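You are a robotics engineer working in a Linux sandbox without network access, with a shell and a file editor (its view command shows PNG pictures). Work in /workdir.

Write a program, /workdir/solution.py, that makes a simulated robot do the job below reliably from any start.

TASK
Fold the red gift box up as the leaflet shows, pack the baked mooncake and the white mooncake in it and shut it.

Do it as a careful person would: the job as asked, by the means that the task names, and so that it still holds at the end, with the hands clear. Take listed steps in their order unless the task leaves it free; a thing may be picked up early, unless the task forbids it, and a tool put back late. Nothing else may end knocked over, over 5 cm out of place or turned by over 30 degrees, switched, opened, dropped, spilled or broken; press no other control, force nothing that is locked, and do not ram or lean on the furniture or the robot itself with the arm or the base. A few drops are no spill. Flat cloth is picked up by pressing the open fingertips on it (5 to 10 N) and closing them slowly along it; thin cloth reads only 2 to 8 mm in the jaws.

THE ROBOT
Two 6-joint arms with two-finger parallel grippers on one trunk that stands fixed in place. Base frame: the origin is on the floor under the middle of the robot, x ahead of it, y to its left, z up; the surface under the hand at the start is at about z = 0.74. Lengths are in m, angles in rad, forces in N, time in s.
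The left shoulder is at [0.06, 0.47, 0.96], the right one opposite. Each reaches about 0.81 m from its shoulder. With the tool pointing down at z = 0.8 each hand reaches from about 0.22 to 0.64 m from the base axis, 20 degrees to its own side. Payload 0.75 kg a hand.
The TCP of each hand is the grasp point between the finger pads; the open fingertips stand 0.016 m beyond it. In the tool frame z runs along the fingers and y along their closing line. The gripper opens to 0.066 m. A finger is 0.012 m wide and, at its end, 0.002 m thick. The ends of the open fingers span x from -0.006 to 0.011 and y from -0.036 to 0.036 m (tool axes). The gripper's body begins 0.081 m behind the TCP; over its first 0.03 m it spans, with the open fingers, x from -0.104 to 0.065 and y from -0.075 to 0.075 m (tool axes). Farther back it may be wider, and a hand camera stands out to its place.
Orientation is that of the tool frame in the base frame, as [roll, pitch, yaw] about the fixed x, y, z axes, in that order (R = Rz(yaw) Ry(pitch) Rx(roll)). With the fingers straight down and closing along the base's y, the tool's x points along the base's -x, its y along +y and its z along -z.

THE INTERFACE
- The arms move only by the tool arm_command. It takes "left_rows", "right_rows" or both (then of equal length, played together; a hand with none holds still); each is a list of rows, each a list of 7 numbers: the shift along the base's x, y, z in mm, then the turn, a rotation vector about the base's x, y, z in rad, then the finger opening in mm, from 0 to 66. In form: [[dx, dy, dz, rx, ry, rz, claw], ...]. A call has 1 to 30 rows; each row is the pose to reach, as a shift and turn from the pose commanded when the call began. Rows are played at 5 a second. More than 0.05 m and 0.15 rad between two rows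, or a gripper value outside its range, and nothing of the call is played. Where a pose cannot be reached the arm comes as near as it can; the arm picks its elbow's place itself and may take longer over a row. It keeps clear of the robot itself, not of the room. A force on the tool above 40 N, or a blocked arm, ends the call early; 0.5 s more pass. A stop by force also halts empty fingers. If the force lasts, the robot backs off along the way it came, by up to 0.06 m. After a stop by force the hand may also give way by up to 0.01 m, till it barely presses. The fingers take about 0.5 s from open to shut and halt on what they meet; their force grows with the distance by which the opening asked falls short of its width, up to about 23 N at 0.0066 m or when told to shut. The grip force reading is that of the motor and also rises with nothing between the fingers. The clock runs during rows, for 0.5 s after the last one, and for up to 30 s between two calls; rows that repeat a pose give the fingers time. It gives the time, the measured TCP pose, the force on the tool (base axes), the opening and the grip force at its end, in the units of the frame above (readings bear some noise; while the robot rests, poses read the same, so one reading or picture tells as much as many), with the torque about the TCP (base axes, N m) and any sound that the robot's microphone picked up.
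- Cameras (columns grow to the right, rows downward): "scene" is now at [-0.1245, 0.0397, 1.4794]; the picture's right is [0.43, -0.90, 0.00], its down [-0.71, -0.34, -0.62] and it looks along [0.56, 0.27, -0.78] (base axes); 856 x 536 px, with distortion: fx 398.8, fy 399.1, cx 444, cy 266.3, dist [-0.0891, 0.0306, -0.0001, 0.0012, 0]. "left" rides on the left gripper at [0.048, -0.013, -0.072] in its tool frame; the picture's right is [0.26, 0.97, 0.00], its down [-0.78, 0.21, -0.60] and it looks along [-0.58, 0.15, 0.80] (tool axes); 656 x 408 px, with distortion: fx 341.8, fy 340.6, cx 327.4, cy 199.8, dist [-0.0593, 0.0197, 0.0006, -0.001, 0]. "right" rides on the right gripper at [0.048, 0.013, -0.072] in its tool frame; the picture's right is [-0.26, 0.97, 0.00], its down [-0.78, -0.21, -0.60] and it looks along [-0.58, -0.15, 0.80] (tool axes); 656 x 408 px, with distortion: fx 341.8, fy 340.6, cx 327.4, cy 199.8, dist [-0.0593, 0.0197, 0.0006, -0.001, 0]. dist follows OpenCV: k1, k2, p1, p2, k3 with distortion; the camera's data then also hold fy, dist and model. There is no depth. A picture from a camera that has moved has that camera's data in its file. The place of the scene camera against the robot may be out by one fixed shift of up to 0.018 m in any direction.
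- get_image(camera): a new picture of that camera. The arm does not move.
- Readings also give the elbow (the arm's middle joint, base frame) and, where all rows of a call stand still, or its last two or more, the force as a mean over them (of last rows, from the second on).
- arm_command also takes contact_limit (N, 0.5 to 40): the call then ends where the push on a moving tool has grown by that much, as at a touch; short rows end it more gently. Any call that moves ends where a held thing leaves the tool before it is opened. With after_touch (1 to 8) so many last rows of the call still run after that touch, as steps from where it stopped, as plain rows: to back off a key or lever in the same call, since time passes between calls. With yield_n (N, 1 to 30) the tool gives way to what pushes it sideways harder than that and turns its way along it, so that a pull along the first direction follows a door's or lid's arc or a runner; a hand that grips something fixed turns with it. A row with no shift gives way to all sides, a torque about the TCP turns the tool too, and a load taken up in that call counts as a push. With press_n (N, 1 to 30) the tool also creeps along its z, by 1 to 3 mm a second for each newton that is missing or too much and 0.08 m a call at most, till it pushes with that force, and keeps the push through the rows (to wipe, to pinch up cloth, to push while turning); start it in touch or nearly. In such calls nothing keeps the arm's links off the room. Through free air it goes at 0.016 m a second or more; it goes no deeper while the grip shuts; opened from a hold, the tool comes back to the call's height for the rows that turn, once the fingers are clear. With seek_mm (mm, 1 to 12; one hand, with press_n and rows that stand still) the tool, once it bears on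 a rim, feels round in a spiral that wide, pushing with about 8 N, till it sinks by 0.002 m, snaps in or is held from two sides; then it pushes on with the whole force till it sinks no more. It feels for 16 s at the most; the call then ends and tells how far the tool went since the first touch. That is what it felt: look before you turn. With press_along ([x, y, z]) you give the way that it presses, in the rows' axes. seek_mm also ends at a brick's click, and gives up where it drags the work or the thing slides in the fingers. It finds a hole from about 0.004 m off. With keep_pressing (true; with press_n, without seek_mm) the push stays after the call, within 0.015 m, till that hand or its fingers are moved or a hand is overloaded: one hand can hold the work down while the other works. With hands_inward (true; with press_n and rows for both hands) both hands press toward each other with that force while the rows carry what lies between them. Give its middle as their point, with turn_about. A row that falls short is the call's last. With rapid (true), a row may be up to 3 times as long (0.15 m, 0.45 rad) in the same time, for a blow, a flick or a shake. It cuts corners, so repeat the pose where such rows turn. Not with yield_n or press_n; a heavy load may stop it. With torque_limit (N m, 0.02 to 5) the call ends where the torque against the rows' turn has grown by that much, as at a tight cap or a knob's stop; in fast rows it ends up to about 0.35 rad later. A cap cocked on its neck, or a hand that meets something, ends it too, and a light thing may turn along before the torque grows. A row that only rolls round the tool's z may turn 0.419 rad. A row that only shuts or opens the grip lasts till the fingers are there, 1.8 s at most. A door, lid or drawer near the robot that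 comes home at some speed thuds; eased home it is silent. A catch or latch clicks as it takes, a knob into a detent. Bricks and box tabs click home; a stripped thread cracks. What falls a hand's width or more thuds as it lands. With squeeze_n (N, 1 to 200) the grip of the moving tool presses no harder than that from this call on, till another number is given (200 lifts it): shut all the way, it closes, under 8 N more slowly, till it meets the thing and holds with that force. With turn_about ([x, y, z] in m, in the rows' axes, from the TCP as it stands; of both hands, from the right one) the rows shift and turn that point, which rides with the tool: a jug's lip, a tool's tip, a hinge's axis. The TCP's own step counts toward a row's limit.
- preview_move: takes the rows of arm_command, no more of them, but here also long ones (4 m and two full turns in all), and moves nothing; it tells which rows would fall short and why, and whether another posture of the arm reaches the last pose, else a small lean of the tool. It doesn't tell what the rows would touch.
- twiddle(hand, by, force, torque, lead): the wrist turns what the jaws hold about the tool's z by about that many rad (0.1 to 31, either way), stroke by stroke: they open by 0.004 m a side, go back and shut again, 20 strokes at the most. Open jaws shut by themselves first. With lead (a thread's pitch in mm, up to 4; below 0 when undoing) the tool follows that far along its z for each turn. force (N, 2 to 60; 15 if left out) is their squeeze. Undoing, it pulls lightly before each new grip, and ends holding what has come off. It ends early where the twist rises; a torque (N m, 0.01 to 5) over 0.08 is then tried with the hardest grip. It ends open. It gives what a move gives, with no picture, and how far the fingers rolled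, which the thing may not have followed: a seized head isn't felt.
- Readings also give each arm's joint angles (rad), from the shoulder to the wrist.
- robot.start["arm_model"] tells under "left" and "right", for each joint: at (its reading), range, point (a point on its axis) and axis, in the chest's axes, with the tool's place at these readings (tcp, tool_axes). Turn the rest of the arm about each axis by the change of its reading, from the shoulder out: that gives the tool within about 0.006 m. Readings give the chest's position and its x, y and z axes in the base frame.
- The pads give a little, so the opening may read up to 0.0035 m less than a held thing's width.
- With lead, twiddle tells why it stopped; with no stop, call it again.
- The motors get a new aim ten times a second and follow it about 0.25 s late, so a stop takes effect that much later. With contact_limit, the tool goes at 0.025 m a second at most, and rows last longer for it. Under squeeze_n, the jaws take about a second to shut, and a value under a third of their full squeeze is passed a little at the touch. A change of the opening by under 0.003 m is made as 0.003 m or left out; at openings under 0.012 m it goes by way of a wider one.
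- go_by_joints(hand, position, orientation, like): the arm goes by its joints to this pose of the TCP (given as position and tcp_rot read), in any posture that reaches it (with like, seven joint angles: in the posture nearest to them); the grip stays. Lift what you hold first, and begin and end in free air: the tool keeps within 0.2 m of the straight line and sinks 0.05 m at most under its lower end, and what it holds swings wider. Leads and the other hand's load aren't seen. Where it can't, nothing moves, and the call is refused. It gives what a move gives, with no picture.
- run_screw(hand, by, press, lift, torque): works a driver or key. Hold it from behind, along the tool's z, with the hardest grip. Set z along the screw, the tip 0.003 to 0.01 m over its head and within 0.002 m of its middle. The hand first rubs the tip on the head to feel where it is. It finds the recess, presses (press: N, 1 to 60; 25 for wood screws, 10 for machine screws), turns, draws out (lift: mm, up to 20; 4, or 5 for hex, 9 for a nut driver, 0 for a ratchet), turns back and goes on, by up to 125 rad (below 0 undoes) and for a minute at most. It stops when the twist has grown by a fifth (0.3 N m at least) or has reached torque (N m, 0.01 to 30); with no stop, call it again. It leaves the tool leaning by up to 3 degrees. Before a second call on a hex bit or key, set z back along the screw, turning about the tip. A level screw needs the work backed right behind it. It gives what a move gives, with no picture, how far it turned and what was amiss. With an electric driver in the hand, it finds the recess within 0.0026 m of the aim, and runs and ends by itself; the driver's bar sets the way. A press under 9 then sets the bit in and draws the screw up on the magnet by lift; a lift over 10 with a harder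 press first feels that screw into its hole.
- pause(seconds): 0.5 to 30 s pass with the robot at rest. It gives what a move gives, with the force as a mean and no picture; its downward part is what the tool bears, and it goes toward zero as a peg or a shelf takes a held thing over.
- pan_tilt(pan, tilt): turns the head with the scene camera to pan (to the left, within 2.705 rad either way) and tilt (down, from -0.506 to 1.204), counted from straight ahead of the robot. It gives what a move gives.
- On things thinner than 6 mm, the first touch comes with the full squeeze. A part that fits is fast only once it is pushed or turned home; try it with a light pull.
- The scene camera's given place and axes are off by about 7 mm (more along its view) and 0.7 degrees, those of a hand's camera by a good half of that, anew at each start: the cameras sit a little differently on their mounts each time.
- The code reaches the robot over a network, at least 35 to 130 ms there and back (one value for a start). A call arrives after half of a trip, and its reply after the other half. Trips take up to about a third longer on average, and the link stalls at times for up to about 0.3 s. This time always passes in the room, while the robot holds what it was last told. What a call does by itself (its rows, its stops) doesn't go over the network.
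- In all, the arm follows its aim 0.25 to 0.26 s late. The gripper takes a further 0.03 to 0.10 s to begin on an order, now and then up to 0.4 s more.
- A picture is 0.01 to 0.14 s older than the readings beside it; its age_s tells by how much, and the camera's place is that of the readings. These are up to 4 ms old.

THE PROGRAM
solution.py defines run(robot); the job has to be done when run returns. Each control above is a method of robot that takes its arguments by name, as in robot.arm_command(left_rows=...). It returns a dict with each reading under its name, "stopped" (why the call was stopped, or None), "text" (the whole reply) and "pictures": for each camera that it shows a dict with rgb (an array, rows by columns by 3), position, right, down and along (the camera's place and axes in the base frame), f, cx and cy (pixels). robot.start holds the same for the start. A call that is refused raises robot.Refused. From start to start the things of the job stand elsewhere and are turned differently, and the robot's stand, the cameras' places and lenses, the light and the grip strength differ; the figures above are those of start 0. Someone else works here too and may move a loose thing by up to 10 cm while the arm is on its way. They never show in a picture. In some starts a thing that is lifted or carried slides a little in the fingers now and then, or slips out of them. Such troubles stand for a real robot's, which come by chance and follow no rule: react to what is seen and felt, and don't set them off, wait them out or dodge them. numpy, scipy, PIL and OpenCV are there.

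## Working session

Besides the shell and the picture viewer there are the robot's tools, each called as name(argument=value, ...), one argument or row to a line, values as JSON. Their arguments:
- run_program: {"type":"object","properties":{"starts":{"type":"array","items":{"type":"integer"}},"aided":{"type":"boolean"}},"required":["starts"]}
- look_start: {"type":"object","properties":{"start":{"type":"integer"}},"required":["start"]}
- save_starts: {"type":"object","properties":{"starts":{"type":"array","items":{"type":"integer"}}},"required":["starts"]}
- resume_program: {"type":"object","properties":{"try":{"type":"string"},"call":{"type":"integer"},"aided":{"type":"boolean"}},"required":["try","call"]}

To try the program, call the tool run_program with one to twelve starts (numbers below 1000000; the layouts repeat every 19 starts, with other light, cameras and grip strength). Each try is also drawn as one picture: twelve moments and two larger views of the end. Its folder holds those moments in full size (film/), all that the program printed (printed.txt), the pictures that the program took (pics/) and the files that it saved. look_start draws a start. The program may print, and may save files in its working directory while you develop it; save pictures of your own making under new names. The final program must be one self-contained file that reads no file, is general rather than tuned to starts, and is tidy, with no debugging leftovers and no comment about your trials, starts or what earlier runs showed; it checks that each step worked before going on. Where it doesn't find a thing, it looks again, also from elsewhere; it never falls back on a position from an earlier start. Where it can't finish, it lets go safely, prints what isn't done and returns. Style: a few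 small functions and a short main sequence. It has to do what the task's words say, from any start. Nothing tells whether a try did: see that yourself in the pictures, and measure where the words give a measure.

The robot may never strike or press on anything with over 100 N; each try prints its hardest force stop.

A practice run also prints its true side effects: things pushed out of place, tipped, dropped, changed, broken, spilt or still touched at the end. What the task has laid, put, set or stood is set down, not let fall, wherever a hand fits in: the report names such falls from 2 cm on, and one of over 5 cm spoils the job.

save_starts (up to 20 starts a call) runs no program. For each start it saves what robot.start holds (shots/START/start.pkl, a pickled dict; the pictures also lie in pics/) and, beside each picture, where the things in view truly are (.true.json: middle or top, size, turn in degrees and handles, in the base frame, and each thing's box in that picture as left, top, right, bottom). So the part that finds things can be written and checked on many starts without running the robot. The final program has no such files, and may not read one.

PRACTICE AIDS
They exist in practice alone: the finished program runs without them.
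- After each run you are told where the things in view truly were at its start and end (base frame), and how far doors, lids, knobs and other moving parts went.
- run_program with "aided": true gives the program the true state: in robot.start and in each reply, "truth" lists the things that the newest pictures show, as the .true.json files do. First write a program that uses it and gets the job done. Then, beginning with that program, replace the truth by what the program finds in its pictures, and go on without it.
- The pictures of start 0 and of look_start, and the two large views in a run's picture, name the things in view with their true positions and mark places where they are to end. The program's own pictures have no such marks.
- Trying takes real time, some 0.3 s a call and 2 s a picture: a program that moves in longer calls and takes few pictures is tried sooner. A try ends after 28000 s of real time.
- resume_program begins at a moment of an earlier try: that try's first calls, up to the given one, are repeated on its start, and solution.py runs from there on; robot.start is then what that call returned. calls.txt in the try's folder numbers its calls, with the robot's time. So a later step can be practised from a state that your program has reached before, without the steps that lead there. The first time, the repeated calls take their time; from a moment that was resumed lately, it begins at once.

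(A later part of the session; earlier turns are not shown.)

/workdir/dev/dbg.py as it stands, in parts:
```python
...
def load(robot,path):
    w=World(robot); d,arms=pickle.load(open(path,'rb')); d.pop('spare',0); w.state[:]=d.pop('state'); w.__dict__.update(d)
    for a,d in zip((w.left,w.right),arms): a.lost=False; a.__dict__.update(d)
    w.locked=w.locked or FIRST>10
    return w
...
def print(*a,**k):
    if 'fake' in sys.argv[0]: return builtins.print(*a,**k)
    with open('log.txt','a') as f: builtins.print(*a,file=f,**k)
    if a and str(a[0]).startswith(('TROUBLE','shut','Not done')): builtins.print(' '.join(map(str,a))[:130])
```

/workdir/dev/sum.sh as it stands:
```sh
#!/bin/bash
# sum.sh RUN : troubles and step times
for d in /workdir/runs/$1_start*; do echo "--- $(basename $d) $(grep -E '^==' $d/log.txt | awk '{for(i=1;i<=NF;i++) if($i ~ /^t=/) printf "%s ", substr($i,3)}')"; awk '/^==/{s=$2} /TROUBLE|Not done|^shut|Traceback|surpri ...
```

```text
truly, parts that move: red gift box front wall turns from 90 (shut) to 0 (open) degrees: -0 at the start, -0.1 to 90.6 on the way, 89.4 at the end; red gift box left front ear turns from 90 (shut) to 0 (open) degrees: -0 at the start, -73.5 to 164.9 on the way, 89.6 at the end; red gift box wall top turns from 90 (shut) to 0 (open) degrees: -0 at the start, -0 to 98.3 on the way, 86.6 at the end; red gift box left side turns from 90 (shut) to 0 (open) degrees: -0 at the start, -0 to 159.4 on the way, 90.3 at the end; red gift box inner wall turns from 90 (shut) to 0 (open) degrees: -0 at the start, -0 to 109.4 on the way, 92.5 at the end; red gift box back wall turns from 90 (shut) to 0 (open) degrees: -0 at the start, -0.1 to 90.6 on the way, 87.7 at the end; red gift box left back ear turns from 90 (shut) to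 0 (open) degrees: 0 at the start, -73.4 to 163.9 on the way, 89.5 at the end; red gift box right front ear turns from 90 (shut) to 0 (open) degrees: -0 at the start, -77.5 to 166.1 on the way, 89.6 at the end
shut back=90 flap=84 lid=92 | back=87.7 lid=94.3 flap=85.5 wing+=98.6 wing-=94.2 front=89.4 tab [-43.99, 0.94]

start 38: the program ran to its end; ended at 1708 s after 850 calls; force stops 0; side effects: none; picture: runs/101_start38/film.png
truly, at the start (base frame, m): red gift box middle [0.414, 0.255, 0.741], turned 141.0 degrees; baked mooncake middle [0.396, -0.024, 0.755], turned 17.0 degrees; red gift box inside top [0.413, 0.254, 0.743], turned 141.0 degrees; white mooncake middle [0.411, -0.13, 0.755], turned -55.0 degrees; red gift box right side middle [0.331, 0.322, 0.741], turned to -0.0 degrees (shut 90.0, open 0.0); red gift box right front ear middle [0.38, 0.383, 0.741], turned to -0.0 degrees (shut 90.0, open 0.0); red gift box right back ear middle [0.283, 0.262, 0.741], turned to 0.0 degrees (shut 90.0, open 0.0); red gift box front wall middle [0.463, 0.315, 0.741], turned to -0.0 degrees (shut 90.0, open 0.0); red gift box back wall middle [0.366, 0.195, 0.741], turned to -0.0 degrees (shut 90.0, open 0.0); red gift box wall top middle [0.481, 0.338, 0.741], turned to -0.0 degrees (shut 90.0, open 0.0); red gift box inner wall middle [0.499, 0.36, 0.741], turned to -0.0 degrees (shut 90.0, open 0.0); red gift box right lid wing middle [0.246, 0.196, 0.741], turned to 0.0 degrees (shut 90.0, open 0.0); red gift box lid middle [0.321, 0.139, 0.741], turned to -0.0 degrees (shut 90.0, open 0.0); red gift box left side middle [0.498, 0.188, 0.741], turned to -0.0 degrees (shut 90.0, open 0.0); red gift box left front ear middle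 [0.546, 0.248, 0.741], turned to -0.0 degrees (shut 90.0, open 0.0); red gift box left back ear middle [0.45, 0.128, 0.741], turned to 0.0 degrees (shut 90.0, open 0.0)
truly, at the end (base frame, m): red gift box middle [0.411, -0.071, 0.741], turned 0.0 degrees; red gift box wall top middle [0.412, -0.12, 0.793], turned to 89.6 degrees (shut 90.0, open 0.0); red gift box front wall middle [0.412, -0.123, 0.767], turned to 89.4 degrees (shut 90.0, open 0.0); red gift box inner wall middle [0.412, -0.116, 0.767], turned to 89.6 degrees (shut 90.0, open 0.0); red gift box lid flap middle [0.412, -0.111, 0.766], turned to 83.9 degrees (shut 90.0, open 0.0); red gift box left side middle [0.33, -0.072, 0.767], turned to 91.2 degrees (shut 90.0, open 0.0); red gift box left lid wing middle [0.335, -0.066, 0.772], turned to 93.3 degrees (shut 90.0, open 0.0); red gift box lid middle [0.411, -0.064, 0.79], turned to 95.8 degrees (shut 90.0, open 0.0); red gift box left back ear middle [0.359, -0.023, 0.766], turned to 89.5 degrees (shut 90.0, open 0.0); red gift box right lid wing middle [0.486, -0.065, 0.772], turned to 97.3 degrees (shut 90.0, open 0.0); red gift box back wall middle [0.411, -0.018, 0.767], turned to 87.8 degrees (shut 90.0, open 0.0); red gift box right side middle [0.493, -0.07, 0.767], turned to 89.8 degrees (shut 90.0, open 0.0); red gift box right back ear middle [0.464, -0.022, 0.767], turned to 89.5 degrees (shut 90.0, open 0.0); altar set leaflet middle [0.605, -0.132, 0.873], turned 87.0 degrees; gift box leaflet middle [0.592, 0.629, 0.873], turned -90.0 degrees
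truly, parts that move: red gift box right side turns from 90 (shut) to 0 (open) degrees: -0 at the start, -0 to 149.7 on the way, 89.8 at the end; red gift box right front ear turns from 90 (shut) to 0 (open) degrees: -0 at the start, -40.2 to 165.9 on the way, 89.6 at the end; red gift box right back ear turns from 90 (shut) to 0 (open) degrees: 0 at the start, -34.7 to 166 on the way, 89.5 at the end; red gift box front wall turns from 90 (shut) to 0 (open) degrees: -0 at the start, -0.2 to 90.6 on the way, 89.4 at the end; red gift box back wall turns from 90 (shut) to 0 (open) degrees: -0 at the start, -0.2 to 90.5 on the way, 87.8 at the end; red gift box wall top turns from 90 (shut) to 0 (open) degrees: -0 at the start, -0 to 97.1 on the way, 89.6 at the end; red gift box inner wall turns from 90 (shut) to 0 (open) degrees: -0 at the start, -1.2 to 109.6 on the way, 89.6 at the end; red gift box right lid wing turns from 90 (shut) to 0 (open) degrees: 0 at the start, 0 to 172 on the way, 97.3 at the end
shut back=90 flap=84 lid=93 | back=87.8 lid=95.8 flap=83.9 wing+=97.3 wing-=93.3 front=89.4 tab [-44.06, 0.58]
```

```bash
cd /workdir; dev/sum.sh 101 8 | cut -c1-170; python3 - <<'E'
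import json,glob
for s in (5,15,1,0,2):
    print('==',s)
    seen={}
    for f in glob.glob(f'/workdir/shots/{s}/pics/*.true.json'):
        for t in json.load(open(f))['things']:
            if 'red gift' not in t['name'] and 'mooncake' not in t['name']: seen[t['name']]={k:v for k,v in t.items() if k in('centre','size','yaw','top')}
    for k,v in seen.items(): print(k,v)
E
```

```text
--- 101_start20 1 49 360 425 542 660 724 786 846 917 998 1048 1105 1130 1150 1218 1313 1354 1436 1472 1502 
20: shut back=90 flap=84 lid=93 | back=87.7 lid=94.8 flap=85.0 wing+=97.8 wing-=89.8 front=89.5 tab [-44.11, 1.3]
--- 101_start21 1 64 284 358 484 615 701 775 840 922 1013 1065 1121 1146 1202 1369 1431 1469 1564 1601 1632 
20: shut back=90 flap=84 lid=91 | back=87.6 lid=94.0 flap=85.7 wing+=98.1 wing-=95.0 bear-=89.5 front=89.5 tab [-44.07, 1.6]
--- 101_start23 1 51 278 338 420 519 580 643 700 783 833 880 935 965 984 1050 1111 1153 1247 1281 1306 
10:    STOP right stopped in row 5 (right hand): the held thing left the tool; the commanded pose is now the [array([403.2,  92.9, 755.7]), array([405.5, 
11:    arrive right [ 4.6  8.2 17.1] [-0.1  1.1  0.3] True
11:    arrive left [ 4.  -3.1  9.9] [ 0.5  0.5 -0.7] True
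20: shut back=91 flap=84 lid=94 | back=87.8 lid=96.3 flap=83.4 wing+=97.5 wing-=93.1 front=89.5 tab [-44.07, 1.6]
--- 101_start24 1 50 459 515 624 734 811 887 950 1013 1093 1154 1242 1267 1321 1400 1464 1505 1669 1711 1742 
20: shut back=90 flap=84 lid=91 | back=87.6 lid=93.5 flap=86.2 wing+=96.1 wing-=92.6 bear-=89.5 front=89.5 tab [-44.11, 1.29]
--- 101_start27 1 52 282 345 445 544 607 671 732 825 875 923 982 1010 1028 1096 1161 1206 1302 1336 1368 
1:    arrive right [-6.2  2.4  3.2] [ 0.8 -0.2  0.4] False
20: shut back=90 flap=84 lid=94 | back=87.8 lid=96.3 flap=83.3 wing+=96.3 wing-=91.0 front=89.4 tab [-44.08, 0.98]
--- 101_start28 1 54 386 442 535 642 703 766 827 912 964 1012 1110 1137 1154 1222 1282 1324 1416 1453 1502 
1:    arrive right [1.8 1.4 7.2] [0.4 0.4 0. ] False
6:    arrive right [4.  2.6 6.4] [1.1 0.4 1. ] False
15:    arrive right [-2.  -2.5 -6.6] [-0.2 -0.1 -0.9] False
20: shut back=90 flap=84 lid=93 | back=87.8 lid=96.3 flap=83.3 wing+=97.2 wing-=93.1 front=89.4 tab [-44.06, 0.43]
--- 101_start29 1 54 343 397 488 596 657 719 783 937 1018 1066 1123 1150 1168 1237 1319 1382 1566 1599 1630 
8: TROUBLE fold_ear ('bear-',) the box is not where it was | bear+=86 bear-=48 fear+=105 fear-=92 side+=89 side-=75 top=10 box [401.   1. 741.] 0 t0
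8:    arrive left [ 4.  -9.  20.7] [-0.5 -0.2 -0.1] True
8:    arrive right [-0.9 -3.6 -7.2] [ 0.3 -0.1  0.3] True
16:    arrive right [4.  2.9 8.1] [0.7 2.1 2.8] False
20: shut back=90 flap=84 lid=92 | back=87.7 lid=94.6 flap=85.1 wing+=96.8 wing-=93.0 front=89.5 tab [-44.09, 1.05]
--- 101_start30 1 54 514 588 688 824 889 951 1014 1097 1165 1215 1302 1329 1347 1431 1480 1520 1608 1643 1676 
4: TROUBLE crease ('side-',) the box is not where it was | bear+=-27 fear+=-30 side+=90 top=10 box [404.  49. 742.] 3 t0
4:    arrive left [-0.5 -1.9  3.6] [ 0.8 -0.4 -2.5] True
20: shut back=90 flap=84 lid=93 | back=87.7 lid=95.1 flap=84.5 wing+=95.4 wing-=88.7 front=89.4 tab [-44.06, 0.55]
--- 101_start31 1 52 278 320 410 520 582 643 705 786 875 925 988 1018 1038 1106 1173 1216 1310 1346 1373 
20: shut back=90 flap=84 lid=92 | back=87.7 lid=94.3 flap=85.5 wing+=98.6 wing-=94.2 front=89.4 tab [-43.99, 0.94]
--- 101_start34 1 63 2656 2724 2804 2903 2961 3020 3075 3145 3204 3251 3306 3352 3371 3435 3512 3571 3662 3700 3735 
1: TROUBLE lay_out () the box does not slide |  box [530. 219. 741.] -83 t0
1:    arrive left [ 9.1 -1.8 13.2] [0. 0. 0.] True
1: TROUBLE lay_out () the box does not slide |  box [530. 225. 742.] -85 t0
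1:    arrive left [ 8.8 -1.2  9.4] [0. 0. 0.] True
1: TROUBLE lay_out () the box does not slide |  box [531. 281. 741.] -100 t0
1:    arrive left [10.3 -3.  22.7] [0. 0. 0.] True
1: TROUBLE lay_out () the box does not slide |  box [534. 274. 741.] -99 t0
1:    arrive left [11.7 -3.4 20.6] [0. 0. 0.] True
--- 101_start36 1 54 496 552 645 740 802 860 922 1004 1149 1198 1252 1276 1293 1361 1425 1467 1560 1593 1626 
1:    STOP right stopped in row 9 (right hand): the held thing left the tool; the commanded pose is now the [array([283.8, 371.3, 931.1]), array([ 369.8,
1: TROUBLE lay_out () the right arm stopped short: stopped in row 9 (right hand): the held thing left the tool; the commanded pose is now the measured on
1:    arrive right [3.6 2.  7.1] [ 0.4 -1.1 -1.9] True
20: shut back=90 flap=84 lid=94 | back=87.7 lid=95.5 flap=84.2 wing+=95.9 wing-=90.8 bear-=89.5 front=89.4 tab [-44.07, 0.9]
--- 101_start38 1 56 412 462 555 724 797 880 940 1023 1070 1116 1193 1218 1273 1383 1444 1482 1575 1609 1635 
5:    arrive right [4.7 0.9 8.4] [ 1.5 -0.4  0.9] False
6:    arrive right [6.6 1.7 2.3] [ 1.5 -0.4  0.9] False
8:    arrive right [8.4 2.2 5.4] [ 1.5 -0.4  0.9] False
20: shut back=90 flap=84 lid=93 | back=87.8 lid=95.8 flap=83.9 wing+=97.3 wing-=93.3 front=89.4 tab [-44.06, 0.58]
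== 5
== 15
== 1
== 0
gift box leaflet {'centre': [0.592, 0.63, 0.873], 'size': [0.42, 0.193, 0.265], 'yaw': -90.0}
== 2
```

View /workdir/runs/101_start24/film.png

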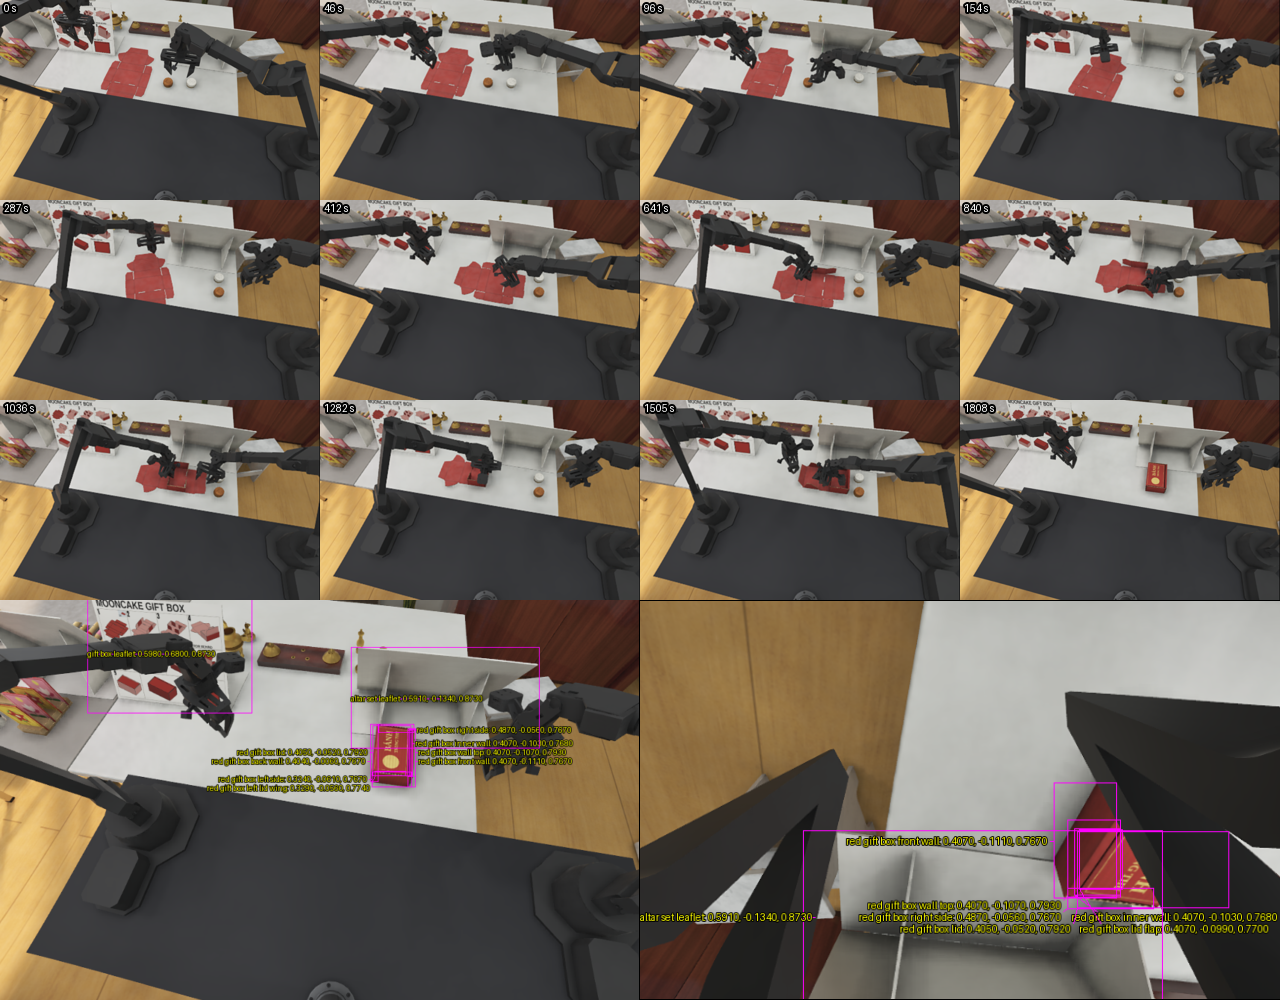

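View /workdir/runs/101_start34/film.png

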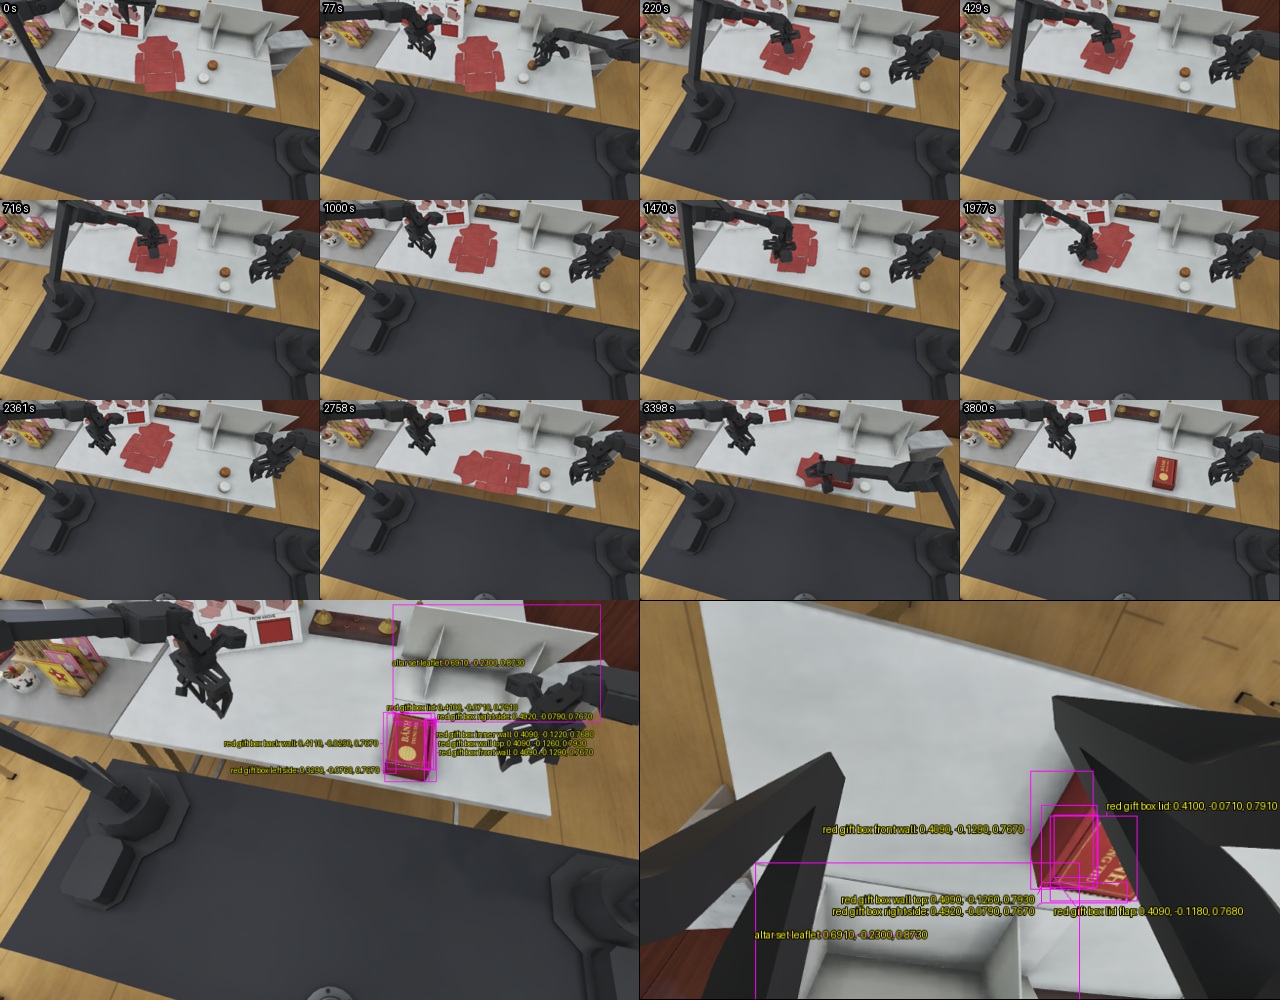

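```bash
cd /workdir; ls dev; wc -l dev/*.py; sed -n 1,260p dev/steps.py
```

```text
arm.py
box.py
cakes.py
callno.sh
dbg.py
ed.py
fake.py
ff.sh
final.sh
find.py
fitlag.py
geo.py
geom.py
head.txt
kin.py
looks.py
main.py
mk.sh
mont.py
old
pics.py
plot.py
relook.py
show.py
steps.py
sum.sh
trueposes.json
util.py
vis.py
world.py
x2.py
   260 dev/arm.py
   113 dev/box.py
   137 dev/cakes.py
    72 dev/dbg.py
     9 dev/ed.py
    58 dev/fake.py
    77 dev/find.py
    31 dev/fitlag.py
    28 dev/geo.py
    48 dev/geom.py
    18 dev/kin.py
     8 dev/looks.py
    81 dev/main.py
    14 dev/mont.py
     8 dev/pics.py
    19 dev/plot.py
    19 dev/relook.py
    15 dev/show.py
   763 dev/steps.py
    16 dev/util.py
   197 dev/vis.py
   262 dev/world.py
    15 dev/x2.py
  2268 total

# ---------------------------------------------------------------- folding
WORK_X, NEAREST_X, ONE_HAND_Y, TWO_HANDS_Y, LID_Y = 405, 385, 160, 50, -70      # where the box lies for each kind of work
# How far the free edge is from the crease, where along it a finger may go, where the other hand may hold the card,
# where the box lies meanwhile, the angle to bend it to, and the angle that must stay.
FLAPS = {
    'side': (50.5, (0, -18, 18, -36, 36), [(0, -20), (0, -36), (0, 20), (0, 36)], TWO_HANDS_Y, 162, 87),
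    'top': (55, (0, -15, 15)),
    'front': (106.2, (0, -15, 15), [(0, 15), (0, 0), (0, 28)], TWO_HANDS_Y, 88, 30),
    'wing': (42.1, (0,), [(-10, 150), (-30, 150), (-10, 125), (-10, 175), (-40, 125)], LID_Y, 156, 89),
    'flap': (42.1, (0, -40, 40), [(45, 160), (-45, 160), (35, 150), (-35, 150)], LID_Y, 95, 42),
}
OTHER_PLACES = [(0, 0), (0, 0), (15, -25), (-10, 25), (25, 0), (0, -35)]        # added after so many mishaps
EAR_STAGES = [(-35, 1), (5, 1), (40, 1), (70, 1), (100, 1), (35, 0), (100, 0), (165, 0)]      # angle, other finger inside?
AJAR = 145                         # the lid's angle to the table while its flap is bent in
# A spot on the blank's edge, the point of its long axis about which a push there turns it, and what must lie flat.
SHOVES = [((66, 215), -57, ('back', 186.1)), ((77, -138), 121, ('front', 106.2))]


def bearing(vector):
    return np.degrees(np.arctan2(vector[1], vector[0]))


def raised(T, height):
    return frame(p=Z * height) @ T


def Move(arm, path, penalty=0.0, **details):
    return SimpleNamespace(arm=arm, path=path, penalty=penalty, **details)


def holds(world, spots, tilts=(15, 30, 40, 47)):
    """Ways of pressing the card down at one of these spots."""
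    moves = []
    for arm, (rank, spot) in product(world.arms, enumerate(spots)):
        point = apply(world.box(), (*spot, CARD)[:3])
        home = bearing(SHOULDER[arm.side] - point)
        for azimuth, tilt in product(home + np.array([-50, -25, 0, 25, 50]), tilts):
            moves.append(Move(arm, [(fingertip(lean(azimuth, tilt, azimuth + 90), point), 0)], 0.05 * rank, point=point))
    return moves


def pair(world, moves, spare, holders, bends, what):
    """The best of these moves together with a way for the other hand to hold the box, clear of the card as it bends."""
    obstacles, pairs = np.vstack([world.obstacles(changed=bend) for bend in [()] + bends]), []
    usable = {arm: world.rank([holder for holder in holders if holder.arm is not arm], obstacles) for arm in world.arms}
    for move in world.rank([move for move in moves if usable[move.arm]], world.obstacles(spare))[:30]:
        if pairs and move.cost + move.penalty > pairs[0][0]:
            break
        swept = np.vstack([hull(T, gap, 8) for T, gap, *_ in move.path[::len(move.path) // 9 + 1]])
        for holder in world.rank(usable[move.arm], np.vstack([obstacles, swept]))[:1]:
            lever = abs(np.cross(holder.point - move.point, move.line)[2]) if hasattr(move, 'line') else 0
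            pairs.append((move.cost + move.penalty + 0.7 * holder.cost ** 2 + holder.penalty + lever / 100, move, holder))
            pairs.sort(key=lambda pair: pair[0])
    if not pairs:
        raise Trouble(f'no room to {what}')
    return pairs[0][1:]


def hold(world, move, force=15):
    T, gap = move.path[0]
    world.travel(move.arm, raised(T, 25), gap)
    world.check(move.arm)
    move.arm.follow([(T,), (T, gap, -Z * force)], 7)
    world.loosen(2, 1)


def skim(world, move, force, pace):
    """Press the fingertips down, draw them along the move's path at the height where they touched, and lift them."""
    arm = move.arm
    world.park(arm.other)
    hold(world, move, force)
    touch = (arm.pose() - arm.aim)[2, 3]
    arm.follow([(raised(T, touch), 0, -force * Z) for T, _ in move.path[1:]], pace)
    lag = (arm.aim - arm.pose())[:3, 3] * (1, 1, 0)
    SKIM[:]=arm.side[0],'touch %.1f'%touch,'lag',lag[:2],'dz %.1f'%(arm.pose()-arm.aim)[2,3],'F',np.array(arm.reply[arm.side+'_wrist_force']).round(),'reach %.0f'%np.hypot(*(arm.aim[:3,3]-SHOULDER[arm.side])[:2])  #D
    arm.follow([(frame(p=lag) @ arm.aim, None, -force * Z), (frame(p=lag / 2) @ arm.aim,)], 7)
    arm.rise(75)


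def placed(places, points):
    """Points of the box's frame as they lie with the box at each of these places (x, y, yaw)."""
    x, y, z = np.transpose(points)
    flat = (x + 1j * y) * np.exp(1j * places[:, 2:]) + places[:, :1] + 1j * places[:, 1:2]
    return np.stack([flat.real, flat.imag, TABLE + z + 0 * flat.real], -1)


def crowding(world, places):
    """How far the box would stray from the free part of the table at each of these places."""
    points = placed(places, carry(fold(world.angles), OUTLINE[0][::5], OUTLINE[1][::5]))
    room = np.min([world.beyond(points) - 24, points[..., 0] - 120]
                  + [np.linalg.norm((points - cake)[..., :2], axis=2) - CAKE_RADIUS - 15 for cake in world.cakes.values()], (0, 2))
    return np.maximum(-room, 0)


def berths(world, wish):
    """Places to which the box might be dragged, and how crowded the way to each is."""
    shifts = np.array([(0, 0, 0), *product(range(-180, 181, 9), range(-280, 281, 14), [0])], float)
    shifts[1:, :2] += (wish - world.place[:2] + (4.5, 7)) % (9, 14) - (4.5, 7)
    return world.place + shifts, sum(crowding(world, world.place + share * shifts) for share in (0.33, 0.66))


def haul(world, goal):
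    """Take the box by its locked front wall and slide it, square to the robot, to this place; False if no hand can."""
    goal = np.r_[goal[:2], goal[2] - wrapped(goal[2])]
    grips = [fingertip(rot(Y, slant) @ lean(0, 0, heading), (0, -48.2, 38)) for slant in range(-30, 31, 15) for heading in (90, -90)]
    moves = [Move(arm, [(world.box(place) @ T, 30) for place in np.linspace(world.place, goal, 4)], abs(T[0, 2]) / 4)
             for arm, T in product(world.arms, grips) if world.locked]
    for move in world.rank(moves, world.obstacles(list(PANELS)))[:1]:
        arm, start = move.arm, move.path[0][0]
        world.park(arm.other)
        world.travel(arm, raised(start, 60), 30)
        world.check(arm)
        arm.go(raised(start, 24), pace=15)
        arm.settle()
        arm.follow([(start,)] + [(start, 0)] * 4, 15, squeeze_n=12)
        g=arm.opening  #D
        if not 5 < arm.opening < 14:
            raise Trouble('the front wall is not in the fingers')
        arm.follow([(T,) for T, _ in move.path[1:]], 8)
        arm.settle(2)
        arm.follow([(arm.aim, 30)] * 3 + [(raised(arm.aim, 80), 66)], 15, squeeze_n=200)
        world.loosen(4, 3)
        world.place[:] = goal
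        world.inspect(arm)
        print('   haul',arm.side[0],'cost %.2f grip %.1f'%(move.cost,g),'to',goal[:2].round(),'miss',(world.place-goal)[:2].round(),'yaw %.0f'%np.degrees(world.place[2]),tstr(arm.reply))  #D
        return True
    return False


def drag(world, goal):
    """Slide the box to this place under pressed fingertips, unless it can be taken by its wall."""
    if haul(world, goal):
        return
    spots = [(0, 0), (0, 30), (0, -30)] + [(0, 149)] * int(world.angles['back'] < 4)
    shift = np.r_[goal[:2] - world.place[:2], 0]
    moves = [move for move in world.rank(holds(world, spots, (0, 15, 30, 42)), world.obstacles())
             if move.point[0] + min(shift[0], 0) > world.edge + 25]
    for move in moves:
        move.path = [(frame(p=share * shift) @ move.path[0][0], 0) for share in np.linspace(0, 1, 4)]
        move.penalty += move.cost / 2
    move = best(world, moves, world.obstacles(list(PANELS)), 'slide the box')
    skim(world, move, 13, 12)
    world.loosen(2 + np.linalg.norm(shift) / 12, 3)
    world.place[:] = goal
    world.inspect(move.arm)
    print('   drag',shift[:2].round(),'to',goal[:2].round(),'miss',(world.place-goal)[:2].round(),'yaw %.0f %.0f'%tuple(np.degrees([goal[2],world.place[2]])),*SKIM)  #D


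def swung(places, pivot, turn):
    """These places of the box after it has turned by so many degrees about a point of its long axis."""
    after = places + (0, 0, np.radians(turn))
    after[:, :2] += (placed(places, [(0, pivot, 0)]) - placed(after, [(0, pivot, 0)]))[:, 0, :2]
    return after


def shoves(world, place, spot, pivot, turn):
    """The usable ways for shut fingertips to slide on the table and push this spot of the blank's edge round."""
    stages, moves = [(0, 20)] + [(turn * share, 5) for share in np.linspace(0, 1, 6)], []
    points = [placed(swung(place[None], pivot, angle), [spot + room * np.sign(spot[0]) * X])[0, 0] for angle, room in stages]
    for arm, swing, more, roll in product(world.arms, (0, -45, 45), (0, 12, -12, -24), (90, 30, 150)):
        homes = [SHOULDER[arm.side] - point for point in points]
        turns = [lean(bearing(home) + swing, np.interp(np.hypot(*home[:2]), (480, 690), (3, 30)) + more, bearing(home) + roll)
                 for home in homes]
        poses = [fingertip(R, point) for R, point in zip(turns, points)]
        wedge = max(wedging(arm.side, A, B) for A, B in zip(poses, poses[1:]))
        if wedge < 0.75:
            moves.append(Move(arm, [(T, 0) for T in poses], abs(swing) / 300 + 2 * max(wedge - 0.5, 0)))
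    with world.supposing(place):
        return world.rank(moves, world.obstacles([name for name in family(['lid']) if world.angles[name] < 25]))


def shove(world, move, spot, pivot, turn):
    NOTE('shove', move)  #D
    skim(world, move, 4, 8)
    goal=swung(world.place[None], pivot, turn)[0]  #D
    world.place[:] = swung(world.place[None], pivot, turn)[0]
    world.loosen(4 + abs(turn) / 5, 2 + abs(turn) / 10)
    world.inspect(move.arm)
    print('   shove',spot[:2],'%.0f'%turn,'to',goal[:2].round(),'miss',(world.place-goal)[:2].round(),'yaw %.0f %.0f'%tuple(np.degrees([goal[2],world.place[2]])),*SKIM)  #D


def turn_box(world, wish, askew):
    """One step toward turning the box square: a shove at one end, or a drag that makes room for one; False if neither can be."""
    places, crowd = berths(world, wish)
    distance, options = np.linalg.norm((places - world.place)[:, :2], axis=1), []
    for ((x, y), pivot, panel), most in product(SHOVES, (50, 35, 20)):
        if abs(slope(world, *panel)) > 12:
            continue
        turn = -np.clip(askew, -most, most)
        spot = np.array([x * np.sign(turn * y), y, 0])
        cost = crowd + (50 + 0.3 * distance) * (distance > 0) - 3 * abs(turn) + 60 * max(world.mishaps - 1, 0) * world.dice.random()
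        for share in (0, 0.4, 0.8, 1.1):
            after = swung(places, pivot, share * turn)
            finger = placed(after, [spot + np.sign(spot[0]) * X * (5 if share else 20)])[:, 0]
            reach = np.min([np.linalg.norm((finger - shoulder)[:, :2], axis=1) for shoulder in SHOULDER.values()], 0)
            stray = np.max([max(world.edge + 18, 222) - finger[:, 0], 80 - world.beyond(finger), reach - 670,
                            (350 - reach) / 2, world.edge + 70 - after[:, 0], 0 * reach], 0)
            cost = cost + crowding(world, after) ** 2 / 10 + 10 * stray
        cost += 0.15 * np.linalg.norm(after[:, :2] - wish, axis=1)
        options += [(cost[i], i, spot, pivot, turn) for i in cost.argsort()[:8]]
    for cost, i, *how in sorted(options, key=lambda option: option[0]):
        for move in shoves(world, places[i], *how):
            print('  turn plan %.0f'%cost,places[i][:2]-world.place[:2],how)  #D
            drag(world, places[i]) if distance[i] else shove(world, move, *how)
            return True
    return False


def slide(world, y):
    """Bring the box, square to the robot, to this distance to the left."""
    wish = np.add((max(WORK_X, world.edge + 100), y), OTHER_PLACES[world.mishaps])
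    drags = 0
    for _ in range(30):
        askew = np.degrees(wrapped(world.place[2]))
        places, crowd = berths(world, wish)
        cost = (np.linalg.norm((places[:, :2] - wish) * (1.3, 1), axis=1) + crowd + crowding(world, places) ** 2 / 5
                + 6 * np.maximum(max(world.edge + 95, NEAREST_X) - places[:, 0], 0))
        if abs(askew) > 3 + 2 * drags and haul(world, places[cost.argmin()]):
            drags += 1
        elif not (abs(askew) > 8 + drags and turn_box(world, wish, askew)):
            if cost[0] < cost.min() + 18 + 5 * drags:
                return
            drag(world, places[cost.argmin()])
            drags += 1
    raise Trouble('the box does not slide')


def station(world, y, plan):
    """Slide the box to this distance to the left, and on from there till the hands have room; gives their moves."""
    def awkward(place):
        with world.supposing(place), suppress(Trouble):
            return max(move.cost for move in plan())
        return 2

    slide(world, y)
    for bearable in (0.9, 0.96, 1):
        with suppress(Trouble):
            moves = plan()
            if max(move.cost for move in moves) < bearable:
                NOTE('', *moves)  #D
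                return moves
        places = world.place + sorted(product((0, -16, 16, -32, 32), (0, -28, 28, -56, 56), [0]), key=np.linalg.norm)
        costs = []
        for place in places[1:][(crowding(world, places) < 18)[1:] & (places[1:, 0] > world.edge + 80)]:
            costs.append((awkward(place), *place))
            if costs[-1][0] < 0.78:
                break
        if costs and min(costs)[0] < awkward(world.place) - 0.05:
            drag(world, np.array(min(costs)[1:]))
    return plan()


def best(world, moves, obstacles, what):
    moves = world.rank(moves, obstacles)
    if not moves:
        raise Trouble(f'no room to {what}')
    return moves[0]
```

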